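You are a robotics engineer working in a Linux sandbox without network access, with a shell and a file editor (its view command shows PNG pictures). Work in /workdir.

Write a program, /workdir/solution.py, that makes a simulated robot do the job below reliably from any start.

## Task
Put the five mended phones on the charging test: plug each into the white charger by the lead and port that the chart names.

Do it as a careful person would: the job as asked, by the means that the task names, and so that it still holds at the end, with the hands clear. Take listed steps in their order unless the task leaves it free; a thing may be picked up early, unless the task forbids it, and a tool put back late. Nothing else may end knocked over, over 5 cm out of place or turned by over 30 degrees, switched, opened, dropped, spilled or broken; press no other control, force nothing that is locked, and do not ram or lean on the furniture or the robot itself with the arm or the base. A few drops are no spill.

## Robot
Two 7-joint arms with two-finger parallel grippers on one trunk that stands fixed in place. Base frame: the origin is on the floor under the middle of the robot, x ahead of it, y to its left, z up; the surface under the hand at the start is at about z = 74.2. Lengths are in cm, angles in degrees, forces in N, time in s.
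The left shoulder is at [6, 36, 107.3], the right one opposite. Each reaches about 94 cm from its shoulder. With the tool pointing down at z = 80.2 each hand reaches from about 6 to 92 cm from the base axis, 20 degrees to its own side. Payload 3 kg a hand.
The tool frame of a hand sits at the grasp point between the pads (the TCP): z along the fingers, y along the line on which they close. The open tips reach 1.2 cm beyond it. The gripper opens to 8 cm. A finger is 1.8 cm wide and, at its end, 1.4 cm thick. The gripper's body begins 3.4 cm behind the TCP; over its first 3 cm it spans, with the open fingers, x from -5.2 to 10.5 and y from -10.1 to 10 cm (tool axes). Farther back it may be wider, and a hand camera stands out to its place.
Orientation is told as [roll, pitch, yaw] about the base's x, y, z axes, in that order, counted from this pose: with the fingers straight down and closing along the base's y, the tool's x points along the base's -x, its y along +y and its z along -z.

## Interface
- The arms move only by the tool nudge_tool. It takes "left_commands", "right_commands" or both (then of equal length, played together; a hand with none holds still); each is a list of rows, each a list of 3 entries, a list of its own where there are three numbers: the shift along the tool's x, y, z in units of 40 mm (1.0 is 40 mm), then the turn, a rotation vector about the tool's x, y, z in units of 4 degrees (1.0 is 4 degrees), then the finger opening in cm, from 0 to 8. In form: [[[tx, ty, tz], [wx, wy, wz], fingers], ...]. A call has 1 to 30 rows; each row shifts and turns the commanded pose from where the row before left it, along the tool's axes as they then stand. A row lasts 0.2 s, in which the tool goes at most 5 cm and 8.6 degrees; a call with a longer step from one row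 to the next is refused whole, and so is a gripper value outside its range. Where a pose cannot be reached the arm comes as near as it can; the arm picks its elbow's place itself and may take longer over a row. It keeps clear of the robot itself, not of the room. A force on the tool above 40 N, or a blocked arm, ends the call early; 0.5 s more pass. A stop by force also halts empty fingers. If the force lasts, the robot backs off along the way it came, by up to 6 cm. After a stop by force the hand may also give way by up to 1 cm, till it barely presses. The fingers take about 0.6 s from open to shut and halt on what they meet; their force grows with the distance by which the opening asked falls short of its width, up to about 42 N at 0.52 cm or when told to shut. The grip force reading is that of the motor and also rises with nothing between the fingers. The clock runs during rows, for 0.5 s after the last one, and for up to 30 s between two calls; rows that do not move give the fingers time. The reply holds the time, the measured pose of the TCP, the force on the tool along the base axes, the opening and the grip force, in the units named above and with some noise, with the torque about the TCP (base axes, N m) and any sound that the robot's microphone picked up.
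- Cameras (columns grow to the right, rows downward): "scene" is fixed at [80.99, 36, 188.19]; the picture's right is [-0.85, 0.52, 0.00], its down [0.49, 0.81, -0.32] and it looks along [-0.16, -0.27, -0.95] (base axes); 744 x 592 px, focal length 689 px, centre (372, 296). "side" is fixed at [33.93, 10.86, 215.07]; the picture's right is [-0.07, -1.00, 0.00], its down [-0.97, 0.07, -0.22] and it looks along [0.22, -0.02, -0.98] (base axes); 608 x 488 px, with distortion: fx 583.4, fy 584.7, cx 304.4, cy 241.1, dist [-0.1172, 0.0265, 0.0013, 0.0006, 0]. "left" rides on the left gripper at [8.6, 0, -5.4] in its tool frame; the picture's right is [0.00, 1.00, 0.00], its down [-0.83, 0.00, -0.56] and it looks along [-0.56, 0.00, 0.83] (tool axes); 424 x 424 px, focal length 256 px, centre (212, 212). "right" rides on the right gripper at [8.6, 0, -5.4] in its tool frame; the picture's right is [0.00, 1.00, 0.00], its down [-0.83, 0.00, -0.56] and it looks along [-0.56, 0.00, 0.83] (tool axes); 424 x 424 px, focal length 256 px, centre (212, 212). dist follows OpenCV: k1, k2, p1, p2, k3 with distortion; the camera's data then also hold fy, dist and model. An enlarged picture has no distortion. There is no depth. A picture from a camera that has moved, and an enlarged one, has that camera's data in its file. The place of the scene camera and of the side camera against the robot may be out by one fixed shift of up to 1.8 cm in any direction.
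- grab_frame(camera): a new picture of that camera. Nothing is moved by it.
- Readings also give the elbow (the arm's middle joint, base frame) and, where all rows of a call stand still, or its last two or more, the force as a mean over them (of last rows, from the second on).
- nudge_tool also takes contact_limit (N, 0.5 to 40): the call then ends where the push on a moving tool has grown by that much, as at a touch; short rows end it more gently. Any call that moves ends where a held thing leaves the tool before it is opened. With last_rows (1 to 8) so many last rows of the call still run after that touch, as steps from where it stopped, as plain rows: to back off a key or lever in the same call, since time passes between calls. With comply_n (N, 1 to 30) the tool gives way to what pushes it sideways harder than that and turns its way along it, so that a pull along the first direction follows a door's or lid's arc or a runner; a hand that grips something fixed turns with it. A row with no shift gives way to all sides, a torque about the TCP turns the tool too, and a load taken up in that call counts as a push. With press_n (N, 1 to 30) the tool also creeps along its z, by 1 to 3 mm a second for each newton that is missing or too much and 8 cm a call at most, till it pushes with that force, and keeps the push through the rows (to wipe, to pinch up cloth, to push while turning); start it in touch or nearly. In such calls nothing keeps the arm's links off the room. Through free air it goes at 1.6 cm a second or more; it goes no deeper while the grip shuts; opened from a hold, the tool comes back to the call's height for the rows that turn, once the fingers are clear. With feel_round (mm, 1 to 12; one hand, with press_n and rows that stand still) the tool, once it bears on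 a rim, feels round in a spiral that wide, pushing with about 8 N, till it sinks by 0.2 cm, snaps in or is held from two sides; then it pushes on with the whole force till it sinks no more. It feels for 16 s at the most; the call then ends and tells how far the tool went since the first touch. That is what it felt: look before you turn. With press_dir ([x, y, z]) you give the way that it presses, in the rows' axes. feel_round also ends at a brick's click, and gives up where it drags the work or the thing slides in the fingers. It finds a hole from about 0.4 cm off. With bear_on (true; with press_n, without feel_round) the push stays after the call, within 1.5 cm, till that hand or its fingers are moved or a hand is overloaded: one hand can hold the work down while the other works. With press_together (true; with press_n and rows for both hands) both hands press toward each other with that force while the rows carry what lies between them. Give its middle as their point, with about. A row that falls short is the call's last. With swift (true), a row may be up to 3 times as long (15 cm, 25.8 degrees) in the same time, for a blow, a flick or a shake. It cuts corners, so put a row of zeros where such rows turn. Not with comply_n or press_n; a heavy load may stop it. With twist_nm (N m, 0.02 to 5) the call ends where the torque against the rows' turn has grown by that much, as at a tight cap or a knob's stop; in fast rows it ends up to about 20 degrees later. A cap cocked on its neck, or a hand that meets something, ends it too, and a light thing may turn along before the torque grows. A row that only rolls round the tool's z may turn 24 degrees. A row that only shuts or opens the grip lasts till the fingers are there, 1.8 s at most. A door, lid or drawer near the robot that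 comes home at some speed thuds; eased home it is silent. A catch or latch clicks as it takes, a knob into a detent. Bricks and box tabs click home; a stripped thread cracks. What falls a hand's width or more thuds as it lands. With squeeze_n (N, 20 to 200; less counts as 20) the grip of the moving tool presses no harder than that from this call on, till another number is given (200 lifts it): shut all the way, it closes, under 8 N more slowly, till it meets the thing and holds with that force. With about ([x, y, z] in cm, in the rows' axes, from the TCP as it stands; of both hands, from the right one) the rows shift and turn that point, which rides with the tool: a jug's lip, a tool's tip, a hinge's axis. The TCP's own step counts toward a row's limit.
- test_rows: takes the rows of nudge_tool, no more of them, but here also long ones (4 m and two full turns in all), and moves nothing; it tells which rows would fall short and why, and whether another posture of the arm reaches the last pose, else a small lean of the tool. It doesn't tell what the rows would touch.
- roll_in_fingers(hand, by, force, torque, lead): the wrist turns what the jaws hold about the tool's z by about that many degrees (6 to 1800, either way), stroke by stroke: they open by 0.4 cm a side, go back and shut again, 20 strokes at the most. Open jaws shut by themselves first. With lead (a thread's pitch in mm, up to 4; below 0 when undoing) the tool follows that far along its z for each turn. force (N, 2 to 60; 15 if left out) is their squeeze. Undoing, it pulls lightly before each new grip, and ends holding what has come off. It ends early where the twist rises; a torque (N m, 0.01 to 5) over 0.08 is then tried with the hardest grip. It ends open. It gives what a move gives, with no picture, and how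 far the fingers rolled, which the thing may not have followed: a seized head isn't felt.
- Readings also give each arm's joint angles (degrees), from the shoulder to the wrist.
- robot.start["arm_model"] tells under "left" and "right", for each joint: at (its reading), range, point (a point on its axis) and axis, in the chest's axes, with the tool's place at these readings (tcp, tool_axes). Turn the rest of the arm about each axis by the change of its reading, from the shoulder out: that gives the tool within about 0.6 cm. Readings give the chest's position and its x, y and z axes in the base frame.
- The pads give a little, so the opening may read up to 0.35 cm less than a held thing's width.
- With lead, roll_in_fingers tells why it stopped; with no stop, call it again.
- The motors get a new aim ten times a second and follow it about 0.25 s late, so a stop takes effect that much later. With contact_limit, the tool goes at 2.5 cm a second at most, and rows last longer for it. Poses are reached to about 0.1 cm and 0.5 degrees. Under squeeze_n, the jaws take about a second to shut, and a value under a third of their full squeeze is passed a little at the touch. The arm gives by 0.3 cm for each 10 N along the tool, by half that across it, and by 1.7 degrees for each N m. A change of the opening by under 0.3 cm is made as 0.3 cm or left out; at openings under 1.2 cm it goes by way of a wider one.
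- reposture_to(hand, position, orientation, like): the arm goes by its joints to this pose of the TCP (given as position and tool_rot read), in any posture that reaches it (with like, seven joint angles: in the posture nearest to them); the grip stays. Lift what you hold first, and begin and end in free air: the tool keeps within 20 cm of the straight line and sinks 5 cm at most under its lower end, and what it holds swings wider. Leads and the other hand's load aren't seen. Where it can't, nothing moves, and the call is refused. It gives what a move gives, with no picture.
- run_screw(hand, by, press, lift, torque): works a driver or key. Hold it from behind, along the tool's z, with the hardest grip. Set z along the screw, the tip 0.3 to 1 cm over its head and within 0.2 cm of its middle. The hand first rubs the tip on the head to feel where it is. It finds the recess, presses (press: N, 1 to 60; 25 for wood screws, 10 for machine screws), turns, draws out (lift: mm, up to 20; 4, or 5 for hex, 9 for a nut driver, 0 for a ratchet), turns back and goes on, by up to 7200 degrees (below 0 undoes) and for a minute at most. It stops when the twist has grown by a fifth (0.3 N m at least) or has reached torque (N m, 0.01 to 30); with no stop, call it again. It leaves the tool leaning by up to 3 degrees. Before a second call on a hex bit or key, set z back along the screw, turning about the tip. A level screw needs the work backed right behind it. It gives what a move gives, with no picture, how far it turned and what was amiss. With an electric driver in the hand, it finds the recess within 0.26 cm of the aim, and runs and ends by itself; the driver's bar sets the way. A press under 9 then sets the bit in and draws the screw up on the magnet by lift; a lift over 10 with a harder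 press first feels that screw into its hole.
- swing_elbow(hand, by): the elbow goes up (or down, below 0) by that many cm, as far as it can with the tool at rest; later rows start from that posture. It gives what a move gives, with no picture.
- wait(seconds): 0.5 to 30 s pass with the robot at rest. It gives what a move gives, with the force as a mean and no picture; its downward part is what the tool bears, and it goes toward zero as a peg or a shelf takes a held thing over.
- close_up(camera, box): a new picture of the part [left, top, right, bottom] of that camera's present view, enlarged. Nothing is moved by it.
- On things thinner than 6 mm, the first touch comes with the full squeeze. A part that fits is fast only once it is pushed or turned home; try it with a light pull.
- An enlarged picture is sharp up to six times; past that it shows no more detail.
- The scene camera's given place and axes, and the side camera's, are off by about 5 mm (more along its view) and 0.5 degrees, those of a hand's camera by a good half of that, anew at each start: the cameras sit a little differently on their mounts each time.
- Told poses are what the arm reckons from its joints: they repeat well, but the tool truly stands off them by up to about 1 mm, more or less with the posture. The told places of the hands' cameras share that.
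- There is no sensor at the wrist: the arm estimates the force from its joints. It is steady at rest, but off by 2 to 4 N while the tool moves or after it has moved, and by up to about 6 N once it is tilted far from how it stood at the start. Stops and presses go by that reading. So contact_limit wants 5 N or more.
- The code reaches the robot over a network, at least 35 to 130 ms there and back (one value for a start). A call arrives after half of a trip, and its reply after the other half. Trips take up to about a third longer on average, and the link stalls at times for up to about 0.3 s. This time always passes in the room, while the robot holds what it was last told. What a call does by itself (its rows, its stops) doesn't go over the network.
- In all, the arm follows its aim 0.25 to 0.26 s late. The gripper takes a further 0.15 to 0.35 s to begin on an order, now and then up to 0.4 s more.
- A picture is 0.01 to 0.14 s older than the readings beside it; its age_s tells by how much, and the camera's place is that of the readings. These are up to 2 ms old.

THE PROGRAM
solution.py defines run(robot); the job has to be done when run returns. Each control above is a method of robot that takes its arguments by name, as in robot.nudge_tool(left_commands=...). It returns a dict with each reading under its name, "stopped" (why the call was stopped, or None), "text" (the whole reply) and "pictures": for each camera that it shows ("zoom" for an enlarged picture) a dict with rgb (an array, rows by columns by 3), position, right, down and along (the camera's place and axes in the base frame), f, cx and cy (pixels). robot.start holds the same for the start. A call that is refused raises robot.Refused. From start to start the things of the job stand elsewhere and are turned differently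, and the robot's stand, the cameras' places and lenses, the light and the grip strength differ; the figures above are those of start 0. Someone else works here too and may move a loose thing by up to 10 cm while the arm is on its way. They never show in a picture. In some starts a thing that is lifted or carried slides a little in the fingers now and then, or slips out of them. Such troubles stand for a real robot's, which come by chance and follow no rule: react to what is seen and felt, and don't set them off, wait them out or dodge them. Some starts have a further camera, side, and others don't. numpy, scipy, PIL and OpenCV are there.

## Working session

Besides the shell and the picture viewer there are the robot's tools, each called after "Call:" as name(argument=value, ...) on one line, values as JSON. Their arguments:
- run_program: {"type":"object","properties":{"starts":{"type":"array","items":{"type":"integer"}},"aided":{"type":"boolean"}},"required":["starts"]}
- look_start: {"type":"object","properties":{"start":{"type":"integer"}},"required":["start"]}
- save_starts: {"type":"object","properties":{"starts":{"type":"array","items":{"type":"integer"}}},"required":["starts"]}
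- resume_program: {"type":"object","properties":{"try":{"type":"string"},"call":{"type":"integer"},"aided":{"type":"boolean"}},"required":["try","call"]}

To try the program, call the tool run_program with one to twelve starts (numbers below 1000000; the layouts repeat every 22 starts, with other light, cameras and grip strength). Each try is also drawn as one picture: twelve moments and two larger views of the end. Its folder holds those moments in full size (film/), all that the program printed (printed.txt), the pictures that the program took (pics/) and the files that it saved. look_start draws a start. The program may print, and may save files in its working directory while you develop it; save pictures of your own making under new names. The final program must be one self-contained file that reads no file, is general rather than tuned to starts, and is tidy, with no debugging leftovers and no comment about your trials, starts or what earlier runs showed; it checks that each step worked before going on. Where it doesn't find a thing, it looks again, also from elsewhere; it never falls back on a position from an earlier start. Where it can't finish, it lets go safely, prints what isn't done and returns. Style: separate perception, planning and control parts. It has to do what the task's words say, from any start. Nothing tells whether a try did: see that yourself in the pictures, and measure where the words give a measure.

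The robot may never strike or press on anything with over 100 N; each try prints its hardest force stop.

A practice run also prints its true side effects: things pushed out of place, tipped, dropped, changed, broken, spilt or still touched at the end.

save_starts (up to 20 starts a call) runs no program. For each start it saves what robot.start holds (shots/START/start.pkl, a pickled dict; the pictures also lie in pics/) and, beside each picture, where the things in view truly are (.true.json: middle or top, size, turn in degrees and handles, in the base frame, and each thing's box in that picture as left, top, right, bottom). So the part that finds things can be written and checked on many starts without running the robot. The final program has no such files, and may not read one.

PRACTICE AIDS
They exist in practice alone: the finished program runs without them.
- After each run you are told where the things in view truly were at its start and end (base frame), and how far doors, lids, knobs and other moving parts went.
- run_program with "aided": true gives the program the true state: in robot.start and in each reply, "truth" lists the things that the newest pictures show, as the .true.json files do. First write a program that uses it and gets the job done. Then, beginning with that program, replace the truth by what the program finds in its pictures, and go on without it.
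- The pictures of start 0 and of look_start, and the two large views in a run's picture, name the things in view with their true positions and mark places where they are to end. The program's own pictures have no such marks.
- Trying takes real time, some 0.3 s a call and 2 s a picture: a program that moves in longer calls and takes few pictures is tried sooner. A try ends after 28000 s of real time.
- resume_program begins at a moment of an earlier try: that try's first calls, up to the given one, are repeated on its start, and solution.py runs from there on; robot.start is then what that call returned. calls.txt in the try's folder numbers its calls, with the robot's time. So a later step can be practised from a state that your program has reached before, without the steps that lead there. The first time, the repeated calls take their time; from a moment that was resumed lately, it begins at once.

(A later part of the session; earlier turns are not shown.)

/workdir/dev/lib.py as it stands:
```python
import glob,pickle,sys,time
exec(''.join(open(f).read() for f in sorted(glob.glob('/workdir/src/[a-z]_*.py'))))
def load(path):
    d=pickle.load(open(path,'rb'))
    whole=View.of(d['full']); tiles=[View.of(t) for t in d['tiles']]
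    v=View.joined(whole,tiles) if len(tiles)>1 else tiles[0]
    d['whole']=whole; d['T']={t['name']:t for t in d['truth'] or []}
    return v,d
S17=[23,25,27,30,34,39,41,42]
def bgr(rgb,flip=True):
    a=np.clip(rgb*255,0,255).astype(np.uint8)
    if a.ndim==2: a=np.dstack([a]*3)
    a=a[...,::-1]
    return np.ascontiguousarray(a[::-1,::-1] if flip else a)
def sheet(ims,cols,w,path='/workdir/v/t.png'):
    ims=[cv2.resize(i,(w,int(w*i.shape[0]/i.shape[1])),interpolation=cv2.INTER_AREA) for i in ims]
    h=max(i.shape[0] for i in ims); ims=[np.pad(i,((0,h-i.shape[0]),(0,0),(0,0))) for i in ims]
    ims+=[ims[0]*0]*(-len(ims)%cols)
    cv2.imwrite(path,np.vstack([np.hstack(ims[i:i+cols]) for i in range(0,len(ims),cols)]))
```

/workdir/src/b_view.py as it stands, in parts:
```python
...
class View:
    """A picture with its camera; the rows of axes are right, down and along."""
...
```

View /workdir/v/t.png

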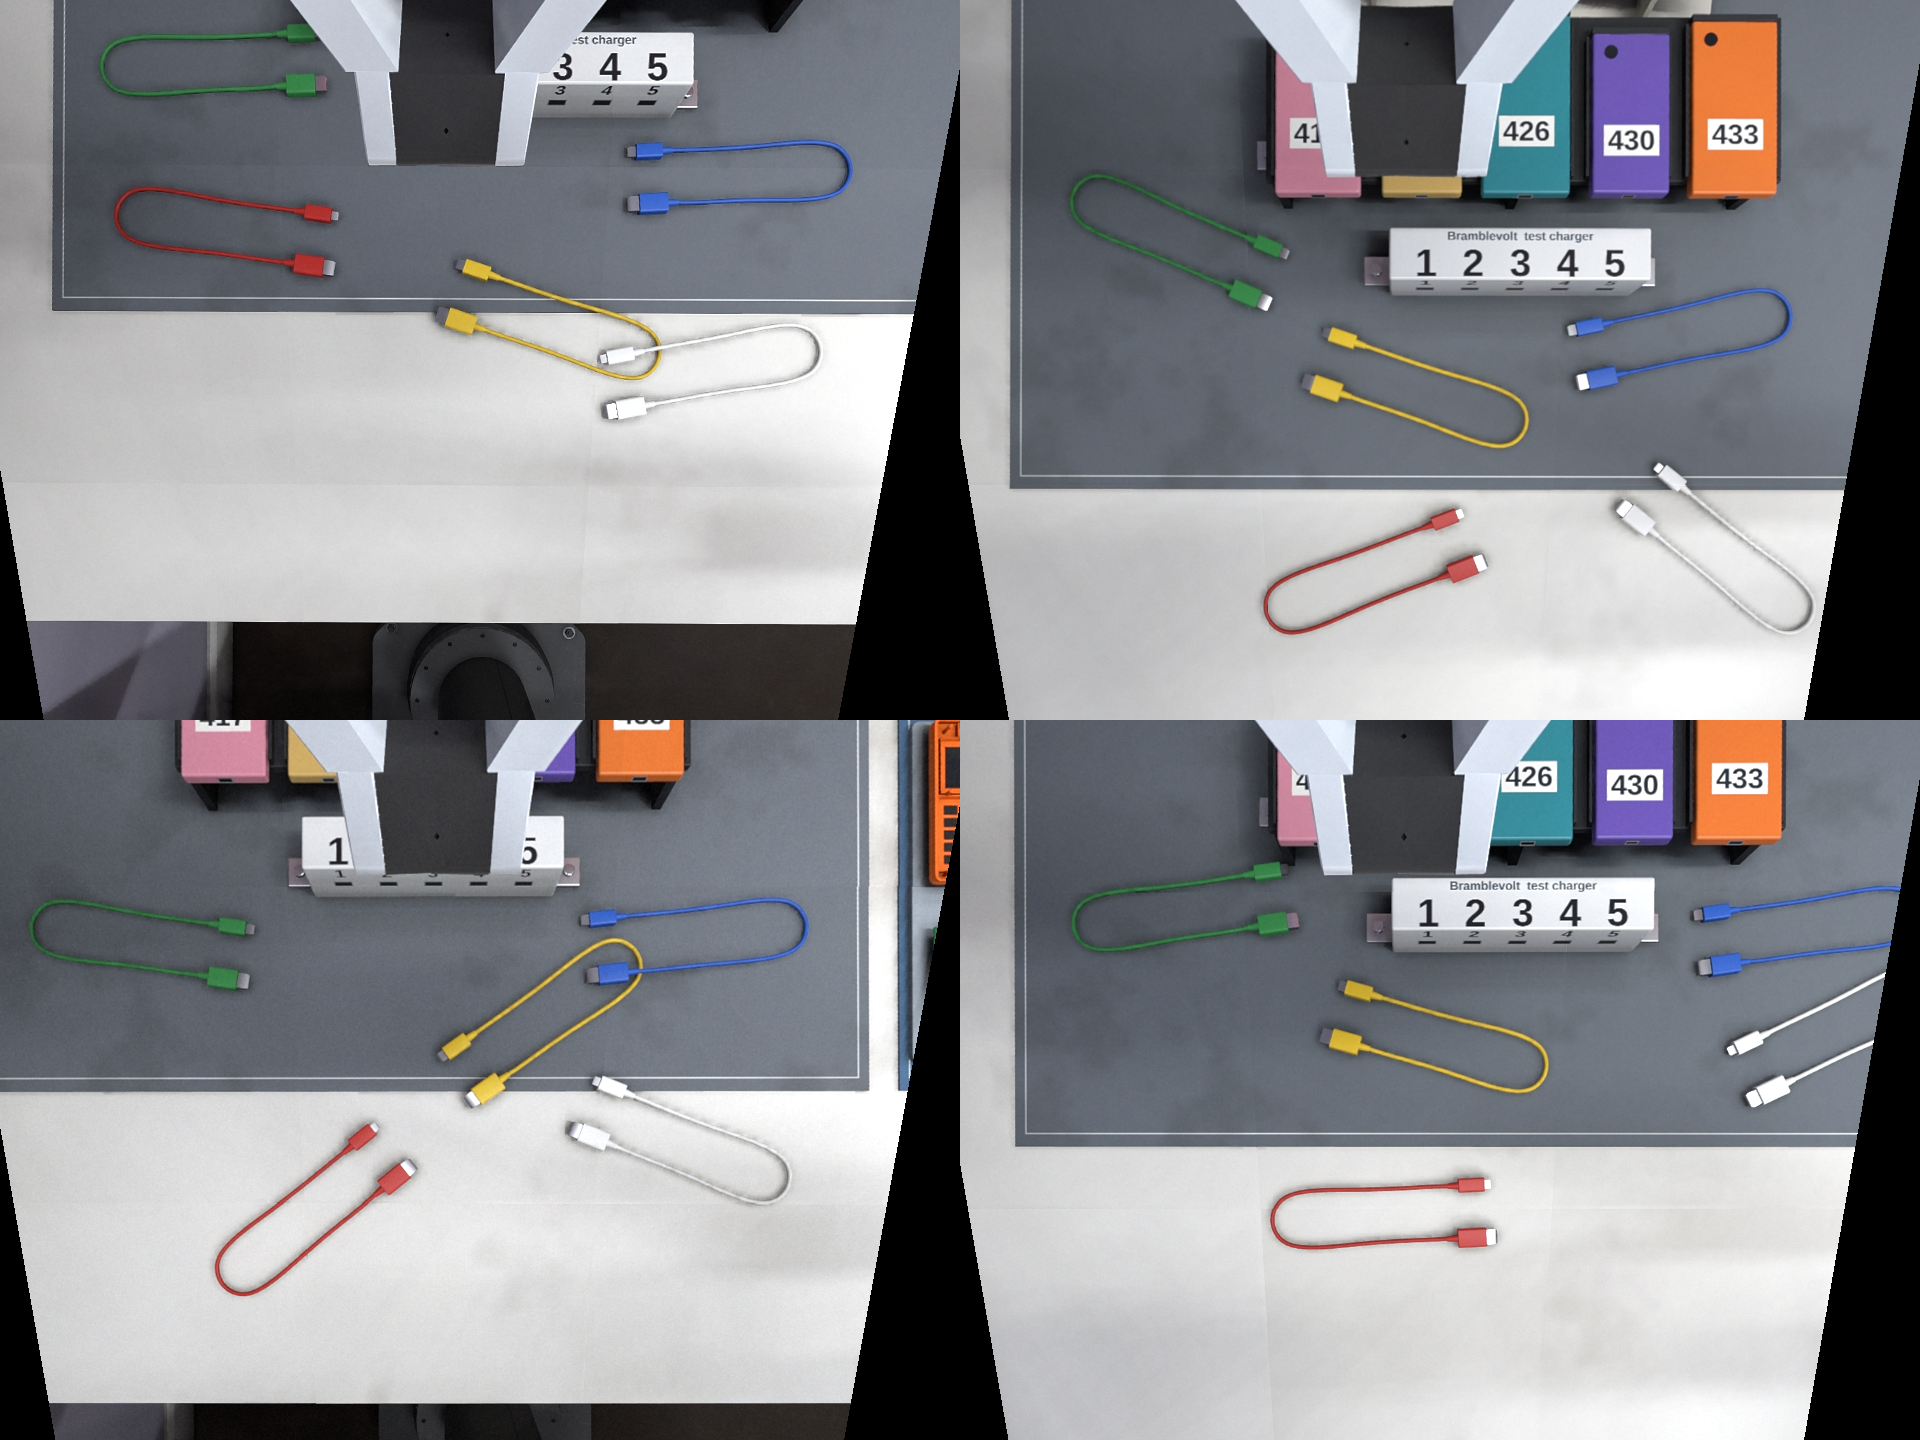

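```bash
cd /workdir/dev; ls ../runs/012_start12/*.pkl | xargs -n1 basename | tr '\n' ' '; cat > t2.py <<'E'
from t_station import *
fs=sorted(glob.glob('/workdir/runs/012_start12/*held*.pkl'))[:8]+sorted(glob.glob('/workdir/runs/012_start12/*stage*.pkl'))[:4]+sorted(glob.glob('/workdir/runs/012_start12/*after*.pkl'))[:4]
ims=[]
for f in fs:
    pic,st=pickle.load(open(f,'rb')); a=bgr(View.of(pic).rgb); cv2.putText(a,f.split('/')[-1][:-4],(5,20),0,.6,(0,255,255),1); ims.append(a)
sheet(ims,4,424)
E
python t2.py
```

```text
001_top.pkl 002_topz_large_yellow_plug.pkl 003_hov_large_yellow_plug.pkl 004_grip_large_yellow_plug.pkl 005_top.pkl 006_topz_large_blue_plug.pkl 007_hov_large_blue_plug.pkl 008_grip_large_blue_plug.pkl 009_stage.pkl 010_held_large_blue_plug.pkl 011_pre_large_blue_plug.pkl 012_held_large_blue_plug.pkl 013_pre_large_blue_plug.pkl 014_held_large_blue_plug.pkl 015_pre_large_blue_plug.pkl 016_held_large_blue_plug.pkl 017_pre_large_blue_plug.pkl 018_in_large_blue_plug.pkl 019_after_large_blue_plug.pkl 020_wide.pkl 021_top.pkl 022_topz_oval_blue_plug.pkl 023_hov_oval_blue_plug.pkl 024_grip_oval_blue_plug.pkl 025_stage.pkl 026_held_oval_blue_plug.pkl 027_pre_oval_blue_plug.pkl 028_held_oval_blue_plug.pkl 029_pre_oval_blue_plug.pkl 030_held_oval_blue_plug.pkl 031_pre_oval_blue_plug.pkl 032_held_oval_blue_plug.pkl 033_pre_oval_blue_plug.pkl 034_in_oval_blue_plug.pkl 035_after_oval_blue_plug.pkl 036_wide.pkl 037_top.pkl 038_topz_large_white_plug.pkl 039_hov_large_white_plug.pkl 040_grip_large_white_plug.pkl 041_stage.pkl 042_held_large_white_plug.pkl 043_pre_large_white_plug.pkl 044_held_large_white_plug.pkl 045_pre_large_white_plug.pkl 046_held_large_white_plug.pkl 047_pre_large_white_plug.pkl 048_in_large_white_plug.pkl 049_after_large_white_plug.pkl 050_wide.pkl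 051_top.pkl 052_topz_small_white_plug.pkl 053_hov_small_white_plug.pkl 054_grip_small_white_plug.pkl 055_stage.pkl 056_held_small_white_plug.pkl 057_pre_small_white_plug.pkl 058_in_small_white_plug.pkl 059_after_small_white_plug.pkl 060_wide.pkl 061_top.pkl 062_topz_large_yellow_plug.pkl 063_hov_large_yellow_plug.pkl 064_grip_large_yellow_plug.pkl 065_stage.pkl 066_held_large_yellow_plug.pkl 067_pre_large_yellow_plug.pkl 068_held_large_yellow_plug.pkl 069_pre_large_yellow_plug.pkl 070_held_large_yellow_plug.pkl 071_pre_large_yellow_plug.pkl 072_held_large_yellow_plug.pkl 073_pre_large_yellow_plug.pkl 074_in_large_yellow_plug.pkl 075_after_large_yellow_plug.pkl 076_wide.pkl 077_top.pkl 078_topz_oval_yellow_plug.pkl 079_hov_oval_yellow_plug.pkl 080_grip_oval_yellow_plug.pkl 081_stage.pkl 082_held_oval_yellow_plug.pkl 083_pre_oval_yellow_plug.pkl 084_in_oval_yellow_plug.pkl 085_after_oval_yellow_plug.pkl 086_wide.pkl 087_top.pkl 088_topz_large_red_plug.pkl 089_hov_large_red_plug.pkl 090_grip_large_red_plug.pkl 091_stage.pkl 092_held_large_red_plug.pkl 093_pre_large_red_plug.pkl 094_in_large_red_plug.pkl 095_after_large_red_plug.pkl 096_wide.pkl 097_top.pkl 098_topz_small_red_plug.pkl 099_hov_small_red_plug.pkl 100_grip_small_red_plug.pkl 101_stage.pkl 102_held_small_red_plug.pkl 103_pre_small_red_plug.pkl 104_in_small_red_plug.pkl 105_after_small_red_plug.pkl 106_wide.pkl 107_top.pkl 108_topz_large_green_plug.pkl 109_hov_large_green_plug.pkl 110_grip_large_green_plug.pkl 111_stage.pkl 112_held_large_green_plug.pkl 113_pre_large_green_plug.pkl 114_in_large_green_plug.pkl 115_after_large_green_plug.pkl 116_wide.pkl 117_top.pkl 118_topz_oval_green_plug.pkl 119_hov_oval_green_plug.pkl 120_grip_oval_green_plug.pkl 121_stage.pkl 122_held_oval_green_plug.pkl 123_pre_oval_green_plug.pkl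 124_in_oval_green_plug.pkl 125_after_oval_green_plug.pkl 126_wide.pkl 
```

View /workdir/v/t.png

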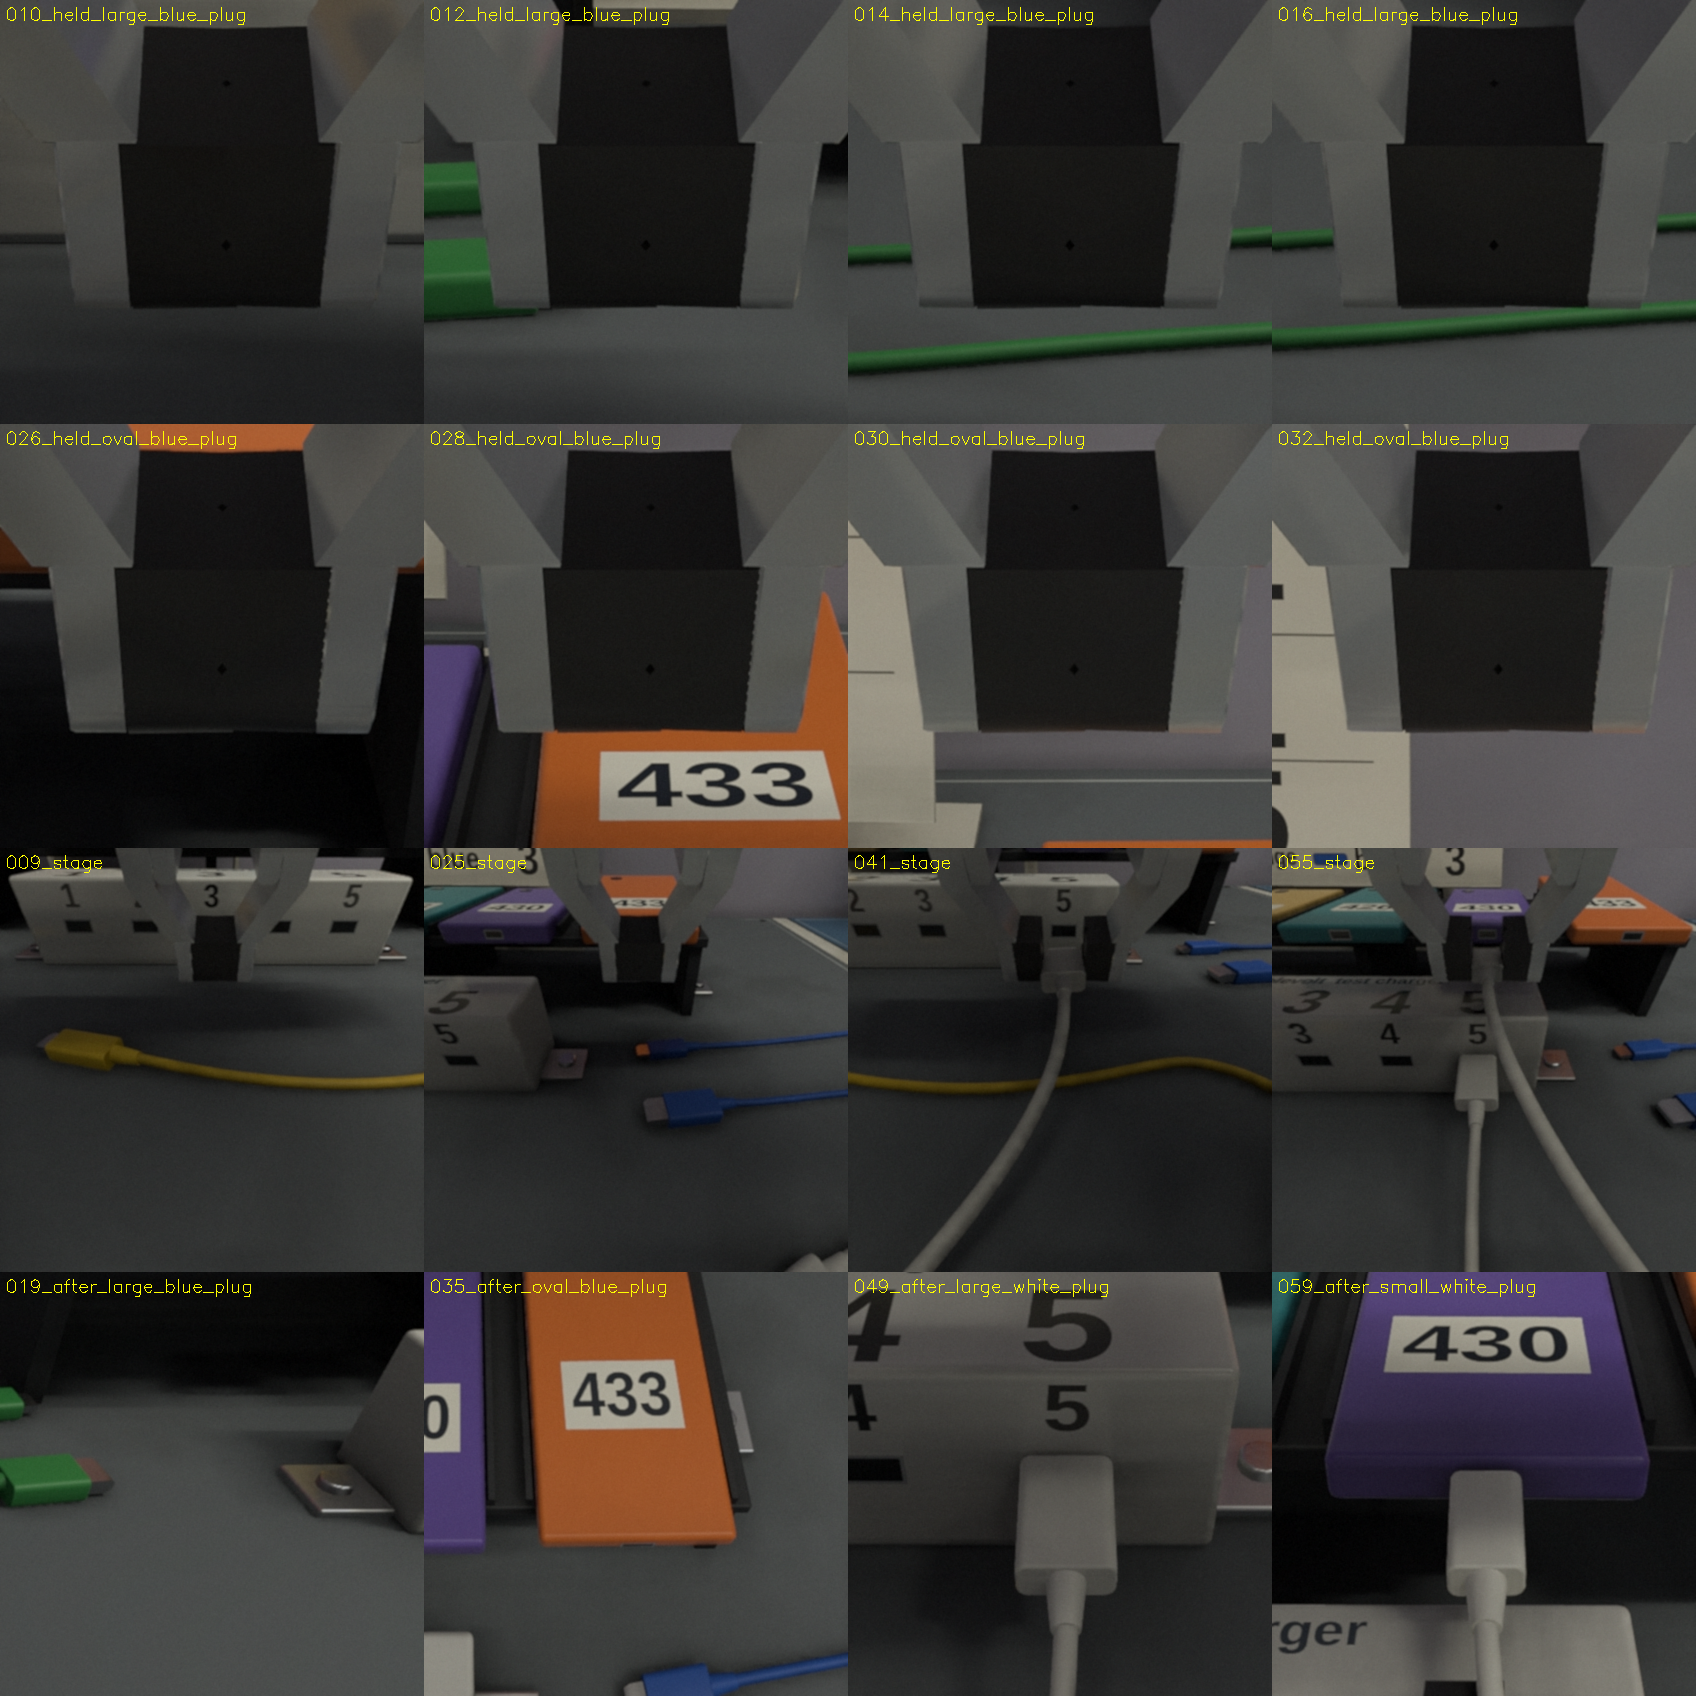

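```bash
cd /workdir/dev; cat > t2.py <<'E'
from t_station import *
ims=[]
for n in ['042','056','082','092','102','112','122','043','083','103','095','125']:
    f=glob.glob(f'/workdir/runs/012_start12/{n}_*.pkl')[0]
    pic,st=pickle.load(open(f,'rb')); a=bgr(View.of(pic).rgb*1.5); cv2.putText(a,f.split('/')[-1][:-4],(5,20),0,.6,(0,255,255),1); ims.append(a)
sheet(ims,4,424)
E
python t2.py
```

```text
(no output)
```

View /workdir/v/t.png

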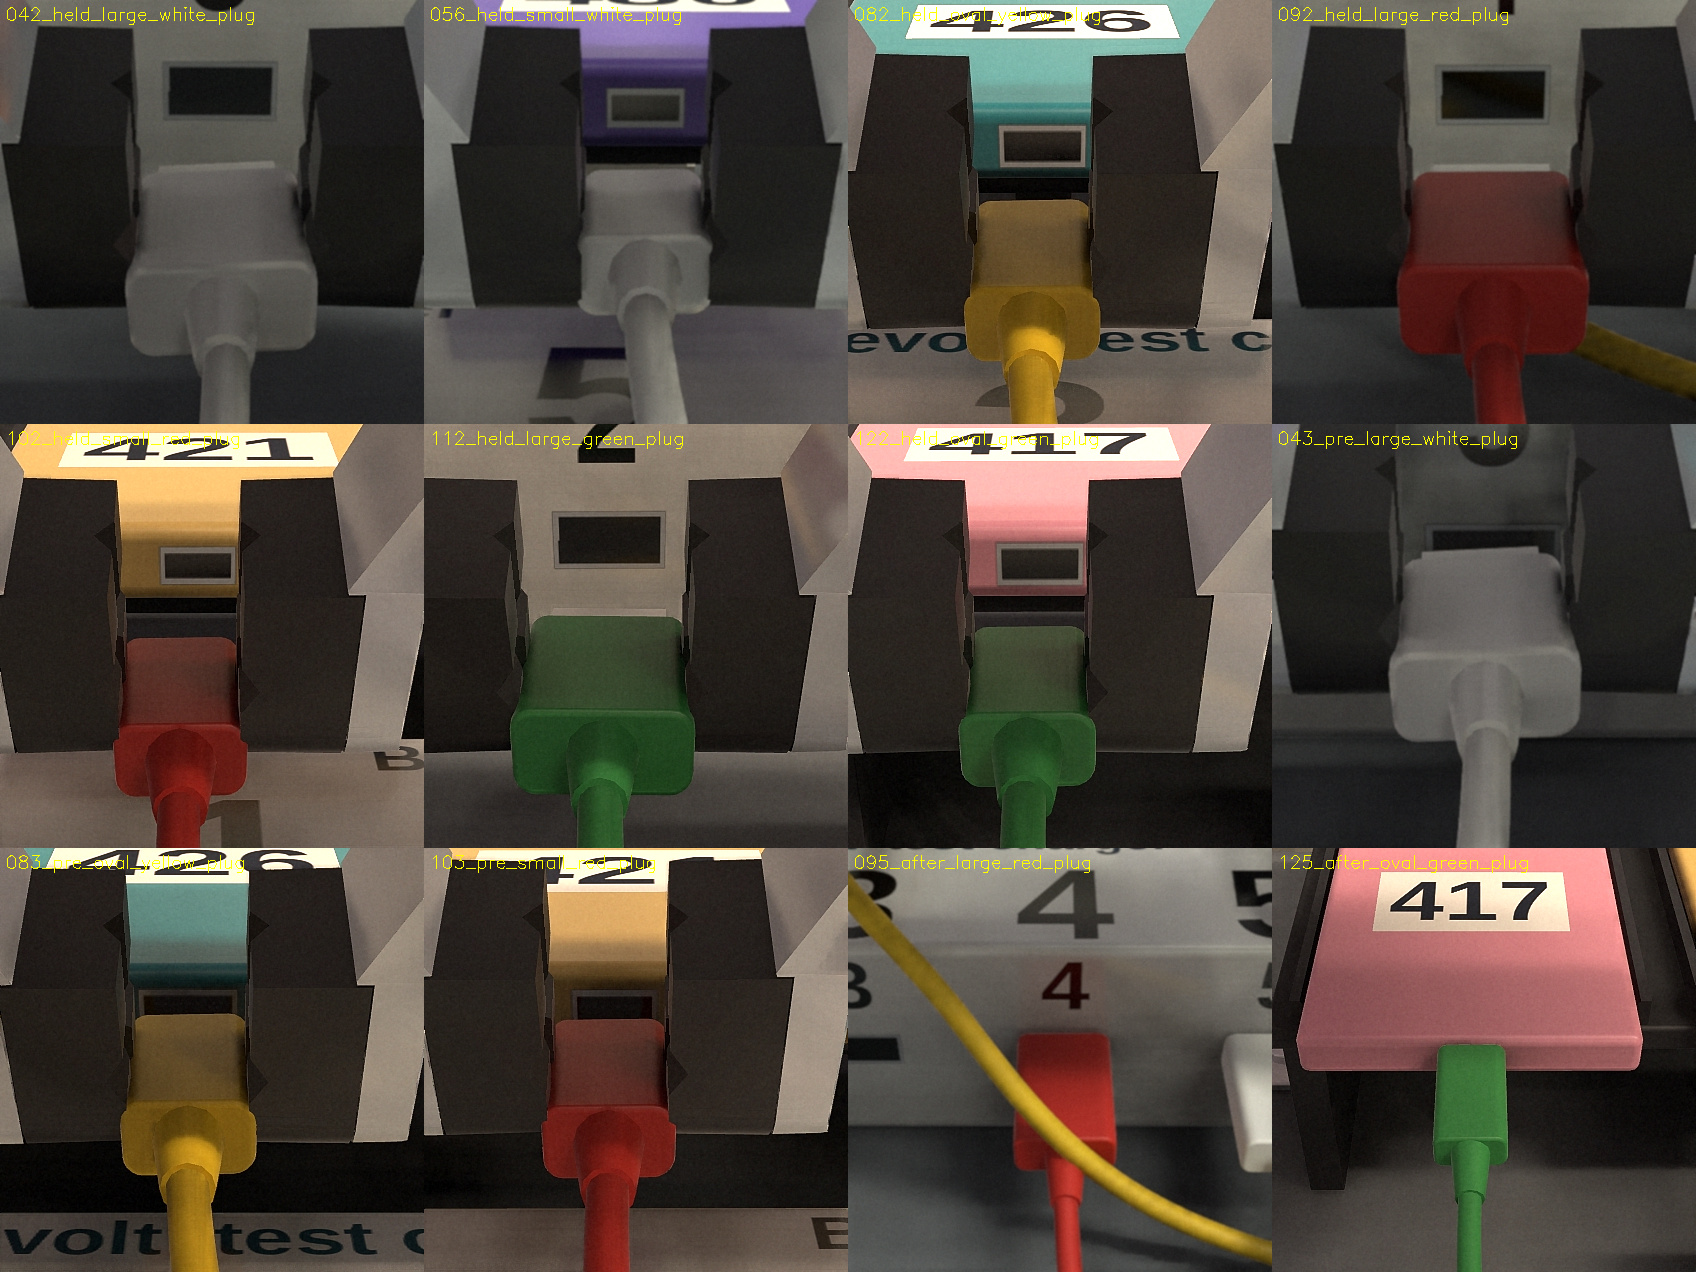

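```bash
cd /workdir; ls -ld --time-style=full-iso runs/017* runs/007* | awk '{print $7,$9}'; ls -l --time-style=full-iso runs/017*/s*.pkl | awk '{print $7,$9}'; cat dev/aided.py; python - <<'E'
import pickle
d=pickle.load(open('/workdir/shots/0/start.pkl','rb'))
print(d.keys()); 
import pprint; pprint.pprint(d['arm_model']['left'],width=200,compact=True)
E
```

```text
17:03:16.615880563 runs/007_start0
17:03:43.539879413 runs/007_start1
17:03:16.399880572 runs/007_start10
17:03:26.871880125 runs/007_start2
17:03:30.071879988 runs/007_start3
17:03:43.291879423 runs/007_start4
17:03:31.159879942 runs/007_start5
17:03:39.755879575 runs/007_start6
17:03:17.947880506 runs/007_start7
17:03:30.383879975 runs/007_start8
17:03:17.235880537 runs/007_start9
17:51:00.691758207 runs/017_start23
17:50:49.629605528 runs/017_start25
17:51:00.015758236 runs/017_start27
17:50:57.555758341 runs/017_start30
17:50:56.683758378 runs/017_start34
17:50:46.695758805 runs/017_start39
17:50:49.159758699 runs/017_start41
17:50:47.839758756 runs/017_start42
17:50:48.127383246 runs/017_start23/station.pkl
17:50:57.041964707 runs/017_start23/survey.pkl
17:50:36.060098174 runs/017_start25/station.pkl
17:50:46.055758832 runs/017_start25/survey.pkl
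17:50:47.973807068 runs/017_start27/station.pkl
17:50:56.484593775 runs/017_start27/survey.pkl
17:50:45.385153995 runs/017_start30/station.pkl
17:50:53.899989071 runs/017_start30/survey.pkl
17:50:44.818216931 runs/017_start34/station.pkl
17:50:53.193294230 runs/017_start34/survey.pkl
17:50:31.875759438 runs/017_start39/station.pkl
17:50:43.011758962 runs/017_start39/survey.pkl
17:50:34.340322758 runs/017_start41/station.pkl
17:50:45.034074720 runs/017_start41/survey.pkl
17:50:33.283759378 runs/017_start42/station.pkl
17:50:44.231758910 runs/017_start42/survey.pkl
import os
CH={'green':(2,0,'oval'),'red':(4,1,'small'),'yellow':(1,2,'oval'),'white':(5,3,'small'),'blue':(3,4,'oval')}
LAND={'blue':-6,'white':-11.3,'yellow':3.4,'red':3.2,'green':11.5}
SIDE={'blue':-1,'white':-1,'yellow':-1,'red':1,'green':1}
HOME={'left':[35,34,105],'right':[35,-36,105]}
def margin(h,p,R):
    S=np.array([6,36 if h=='left' else -36,107.3]); q=np.array(p)-20.7*R[:,2]; d=q-S; a=d@R[:,2]
    return 71.9-np.hypot(a,np.linalg.norm(d-a*R[:,2])-8.8)
class A:
    def __init__(s,robot): s.b=Bot(robot); s.r=robot; s.act=None; s.k=0; s.T={}
    def upd(s,cam):
        for t in s.r.grab_frame(camera=cam)['truth']: s.T[t['name']]=t
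    def shot(s,h,tag,P=None,half=50):
        s.k+=1; n='%03d_%s'%(s.k,tag)
        if P is None: r=s.r.grab_frame(camera=h); pic=r['pictures'][h]
        else:
            u=np.clip(proj(campic(s.b,h),P),half,424-half)
            r=s.r.close_up(camera=h,box=[int(u[0])-half,int(u[1])-half,int(u[0])+half,int(u[1])+half]); pic=r['pictures']['zoom']
        for t in r['truth']: s.T[t['name']]=t
        cv2.imwrite(n+'.png',pic['rgb'][...,::-1].copy())
        pickle.dump((pic,dict({k:v for k,v in s.b.last.items() if k!='pictures'},truth=r['truth'],hand=h)),open(n+'.pkl','wb'))
    def use(s,h):
        if s.act and s.act!=h:
            p,R=s.b.pose(s.act); s.b.go(s.act,[p[0]-3,p[1],98],R); s.b.go(s.act,HOME[s.act],rpy(0,0,0))
        s.act=h
    def grasp_pose(s,name):
        t=s.T[name]; a=t['yaw']+90; d=np.array([np.cos(np.radians(a)),np.sin(np.radians(a)),0])
        big='large' in name
        p=np.array(t['centre'])-d*(.75 if big else .7); p[2]=t['centre'][2]+(1.05 if big else 1.13)
        return p,rpy(0,-15,a),d
    def pick(s,name,goal,goalR):
        b=s.b; p,R,d=s.grasp_pose(name)
        h=max(('left','right'),key=lambda h:min(margin(h,p,R),margin(h,goal,goalR))+(2 if h==s.act else 0))
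        s.use(h); f=2.5 if 'large' in name else 2.1
        q,Q=b.pose(h)
        if q[2]<88: b.go(h,[q[0],q[1],88],Q,f)
        b.go(h,p+[0,0,14]+d*3,R@Rot.from_euler('y',15,degrees=True).as_matrix(),8); s.shot(h,'top'); s.shot(h,'topz_'+name.replace(' ','_'),s.T[name]['centre'],50)
        p,R,d=s.grasp_pose(name)
        b.go(h,p+[0,0,5],R,f); s.shot(h,'hov_'+name.replace(' ','_'),s.T[name]['centre'],50)
        print('PICK',name,s.T[name])
        p,R,d=s.grasp_pose(name)
        b.go(h,p+[0,0,1.5],R,f); b.go(h,p,R,f,step=.5,contact_limit=10); grip(b,h,0)
        s.shot(h,'grip_'+name.replace(' ','_'),s.T[name]['centre'],50)
        return h
    def insert(s,h,name,port,metal,ln):
        b=s.b; R=rpy(0,-15,0)
        for k in range(4):
            s.shot(h,'held_'+name.replace(' ','_'),b.pose(h)[0]+[0.3,0,-.5],50)
            t=s.T[name]; p,Q=b.pose(h); print('HELD',t)
            R=rpy(0,-15+t['tilt']-90+(b.last[h+'_tool_rot'][1]+15),0)
            off=R@Q.T@(np.array(t['centre'])-p)
            g=np.array(port)-[ln/2+.25,0,0]-off
            fine(b,h,g,R,0,2); s.shot(h,'pre_'+name.replace(' ','_'),np.array(port)-[1.5,0,0],50)
            rel(b,h,[metal+.25+1.1,0,0],0,n=14,contact_limit=25)
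            if 'snap' in b.last['text']: break
            rel(b,h,[-1.5,0,0],0,n=2)
        s.shot(h,'in_'+name.replace(' ','_'),np.array(port)-[1.5,0,0],50)
        f=2.2 if 'large' in name else 1.9
        grip(b,h,f); rel(b,h,[-.5,0,7],f,n=4); s.shot(h,'after_'+name.replace(' ','_'),port,60); print('IN',s.T[name])
    def plug(s,c,cx,cy):
        b=s.b; k,ph,kind=CH[c]; R=rpy(0,-15,0)
        port=np.array([cx-5.7,cy+(3-k)*3.6,76.3]); big=f'large {c} plug'; sm=f'{kind} {c} plug'
        h=s.pick(big,port+[-1.5,0,1],R); p,Q=b.pose(h)
        b.go(h,p+[0,0,25],Q,0,step=2.5); s.upd('scene'); print('HANG',s.T[sm])
        land=np.array([port[0]-6.5,cy+LAND[c]-4.4*SIDE[c],100.6])
        b.go(h,land,R,0,step=2,turn=5); b.last=s.r.wait(seconds=1); s.upd('scene'); s.upd('side'); print('HANG',s.T[sm])
        b.go(h,land-[0,0,14],R,0,step=2); s.upd('scene'); s.upd('side'); print('LAND',s.T[sm])
        b.go(h,port+[-5.5,0,5],R,0,step=2); b.go(h,port+[-5.5,0,1.05],R,0,step=2); s.shot(h,'stage')
        s.insert(h,big,port,.9,3.3)
        b.go(h,port+[-3,LAND[c]-(3-k)*3.6,16],rpy(0,0,0),8); s.shot(h,'wide')
        pp=np.array([cx,cy+(2-ph)*7.6,80.03])
        h=s.pick(sm,pp+[-1.5,0,1],R); p,Q=b.pose(h)
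        b.go(h,[p[0],p[1],83],Q,0,step=2); b.go(h,pp+[-6,0,2.5],R,0,step=2); b.go(h,pp+[-4.5,0,1.1],R,0,step=2); s.shot(h,'stage')
        s.insert(h,sm,pp,.7,2.8)
        b.go(h,[cx-10,cy,100],rpy(0,0,0),8); s.shot(h,'wide')
    def park(s,c,spot,yaw):
        b=s.b; R=rpy(0,-15,yaw); h=s.pick(f'large {c} plug',list(spot)+[75.7],R); p,Q=b.pose(h)
        b.go(h,p+[0,0,4],Q,0); b.go(h,list(spot)+[80],R,0,step=2,turn=5); b.go(h,list(spot)+[75.7],R,0,step=2); grip(b,h,2.4); rel(b,h,[0,0,6],2.4,n=2)
def run(robot):
    a=A(robot); b=a.b
    both(b,[50,20,104],rpy(0,0,0),[50,-16,104],rpy(0,0,0))
    for c in ('scene','side','left','right'): a.upd(c)
    both(b,HOME['left'],rpy(0,0,0),HOME['right'],rpy(0,0,0))
    cx,cy=71.2,-1
    a.park('yellow',[43,-6],90)
    for c in ('blue','white','yellow','red','green'): a.plug(c,cx,cy)
dict_keys(['stopped', 'text', 't', 'left_position', 'left_tool_rot', 'left_force', 'left_moment', 'left_opening', 'left_grip_force', 'left_joint angles', 'left_elbow', 'right_position', 'right_tool_rot', 'right_force', 'right_moment', 'right_opening', 'right_grip_force', 'right_joint angles', 'right_elbow', 'chest position', 'chest axes', 'pictures', 'arm_model'])
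{'at': [-0.99, -14.23, 4.77, 142.19, 1.48, 52.03, 2.7],
 'axis': [[0.0, 0.0, -1.0], [-0.0172, 0.9999, 0.0], [0.2457, 0.0042, -0.9693], [0.0635, 0.9978, 0.0204], [-0.7872, 0.0375, 0.6156], [0.0476, 0.9989, 0.0001], [0.0005, -0.0001, 1.0]],
 'point': [[6.0, 36.0, 0.0], [6.0, 36.0, 0.0], [-1.76, 35.87, 30.63], [6.22, 35.32, 32.65], [41.5, 33.42, 15.51], [41.5, 33.42, 15.51], [50.29, 33.01, 4.81]],
 'range': [[-164.0, 164.0], [-99.0, 99.0], [-164.0, 164.0], [6.0, 174.0], [-164.0, 164.0], [-33.0, 179.0], [-209.0, 119.0]],
 'slides': [False, False, False, False, False, False, False],
 'tcp': [50.28, 33.01, -5.19],
 'tool_axes': [[-1.0, 0.0004, 0.0005], [0.0004, 1.0, 0.0001], [-0.0005, 0.0001, -1.0]]}
```

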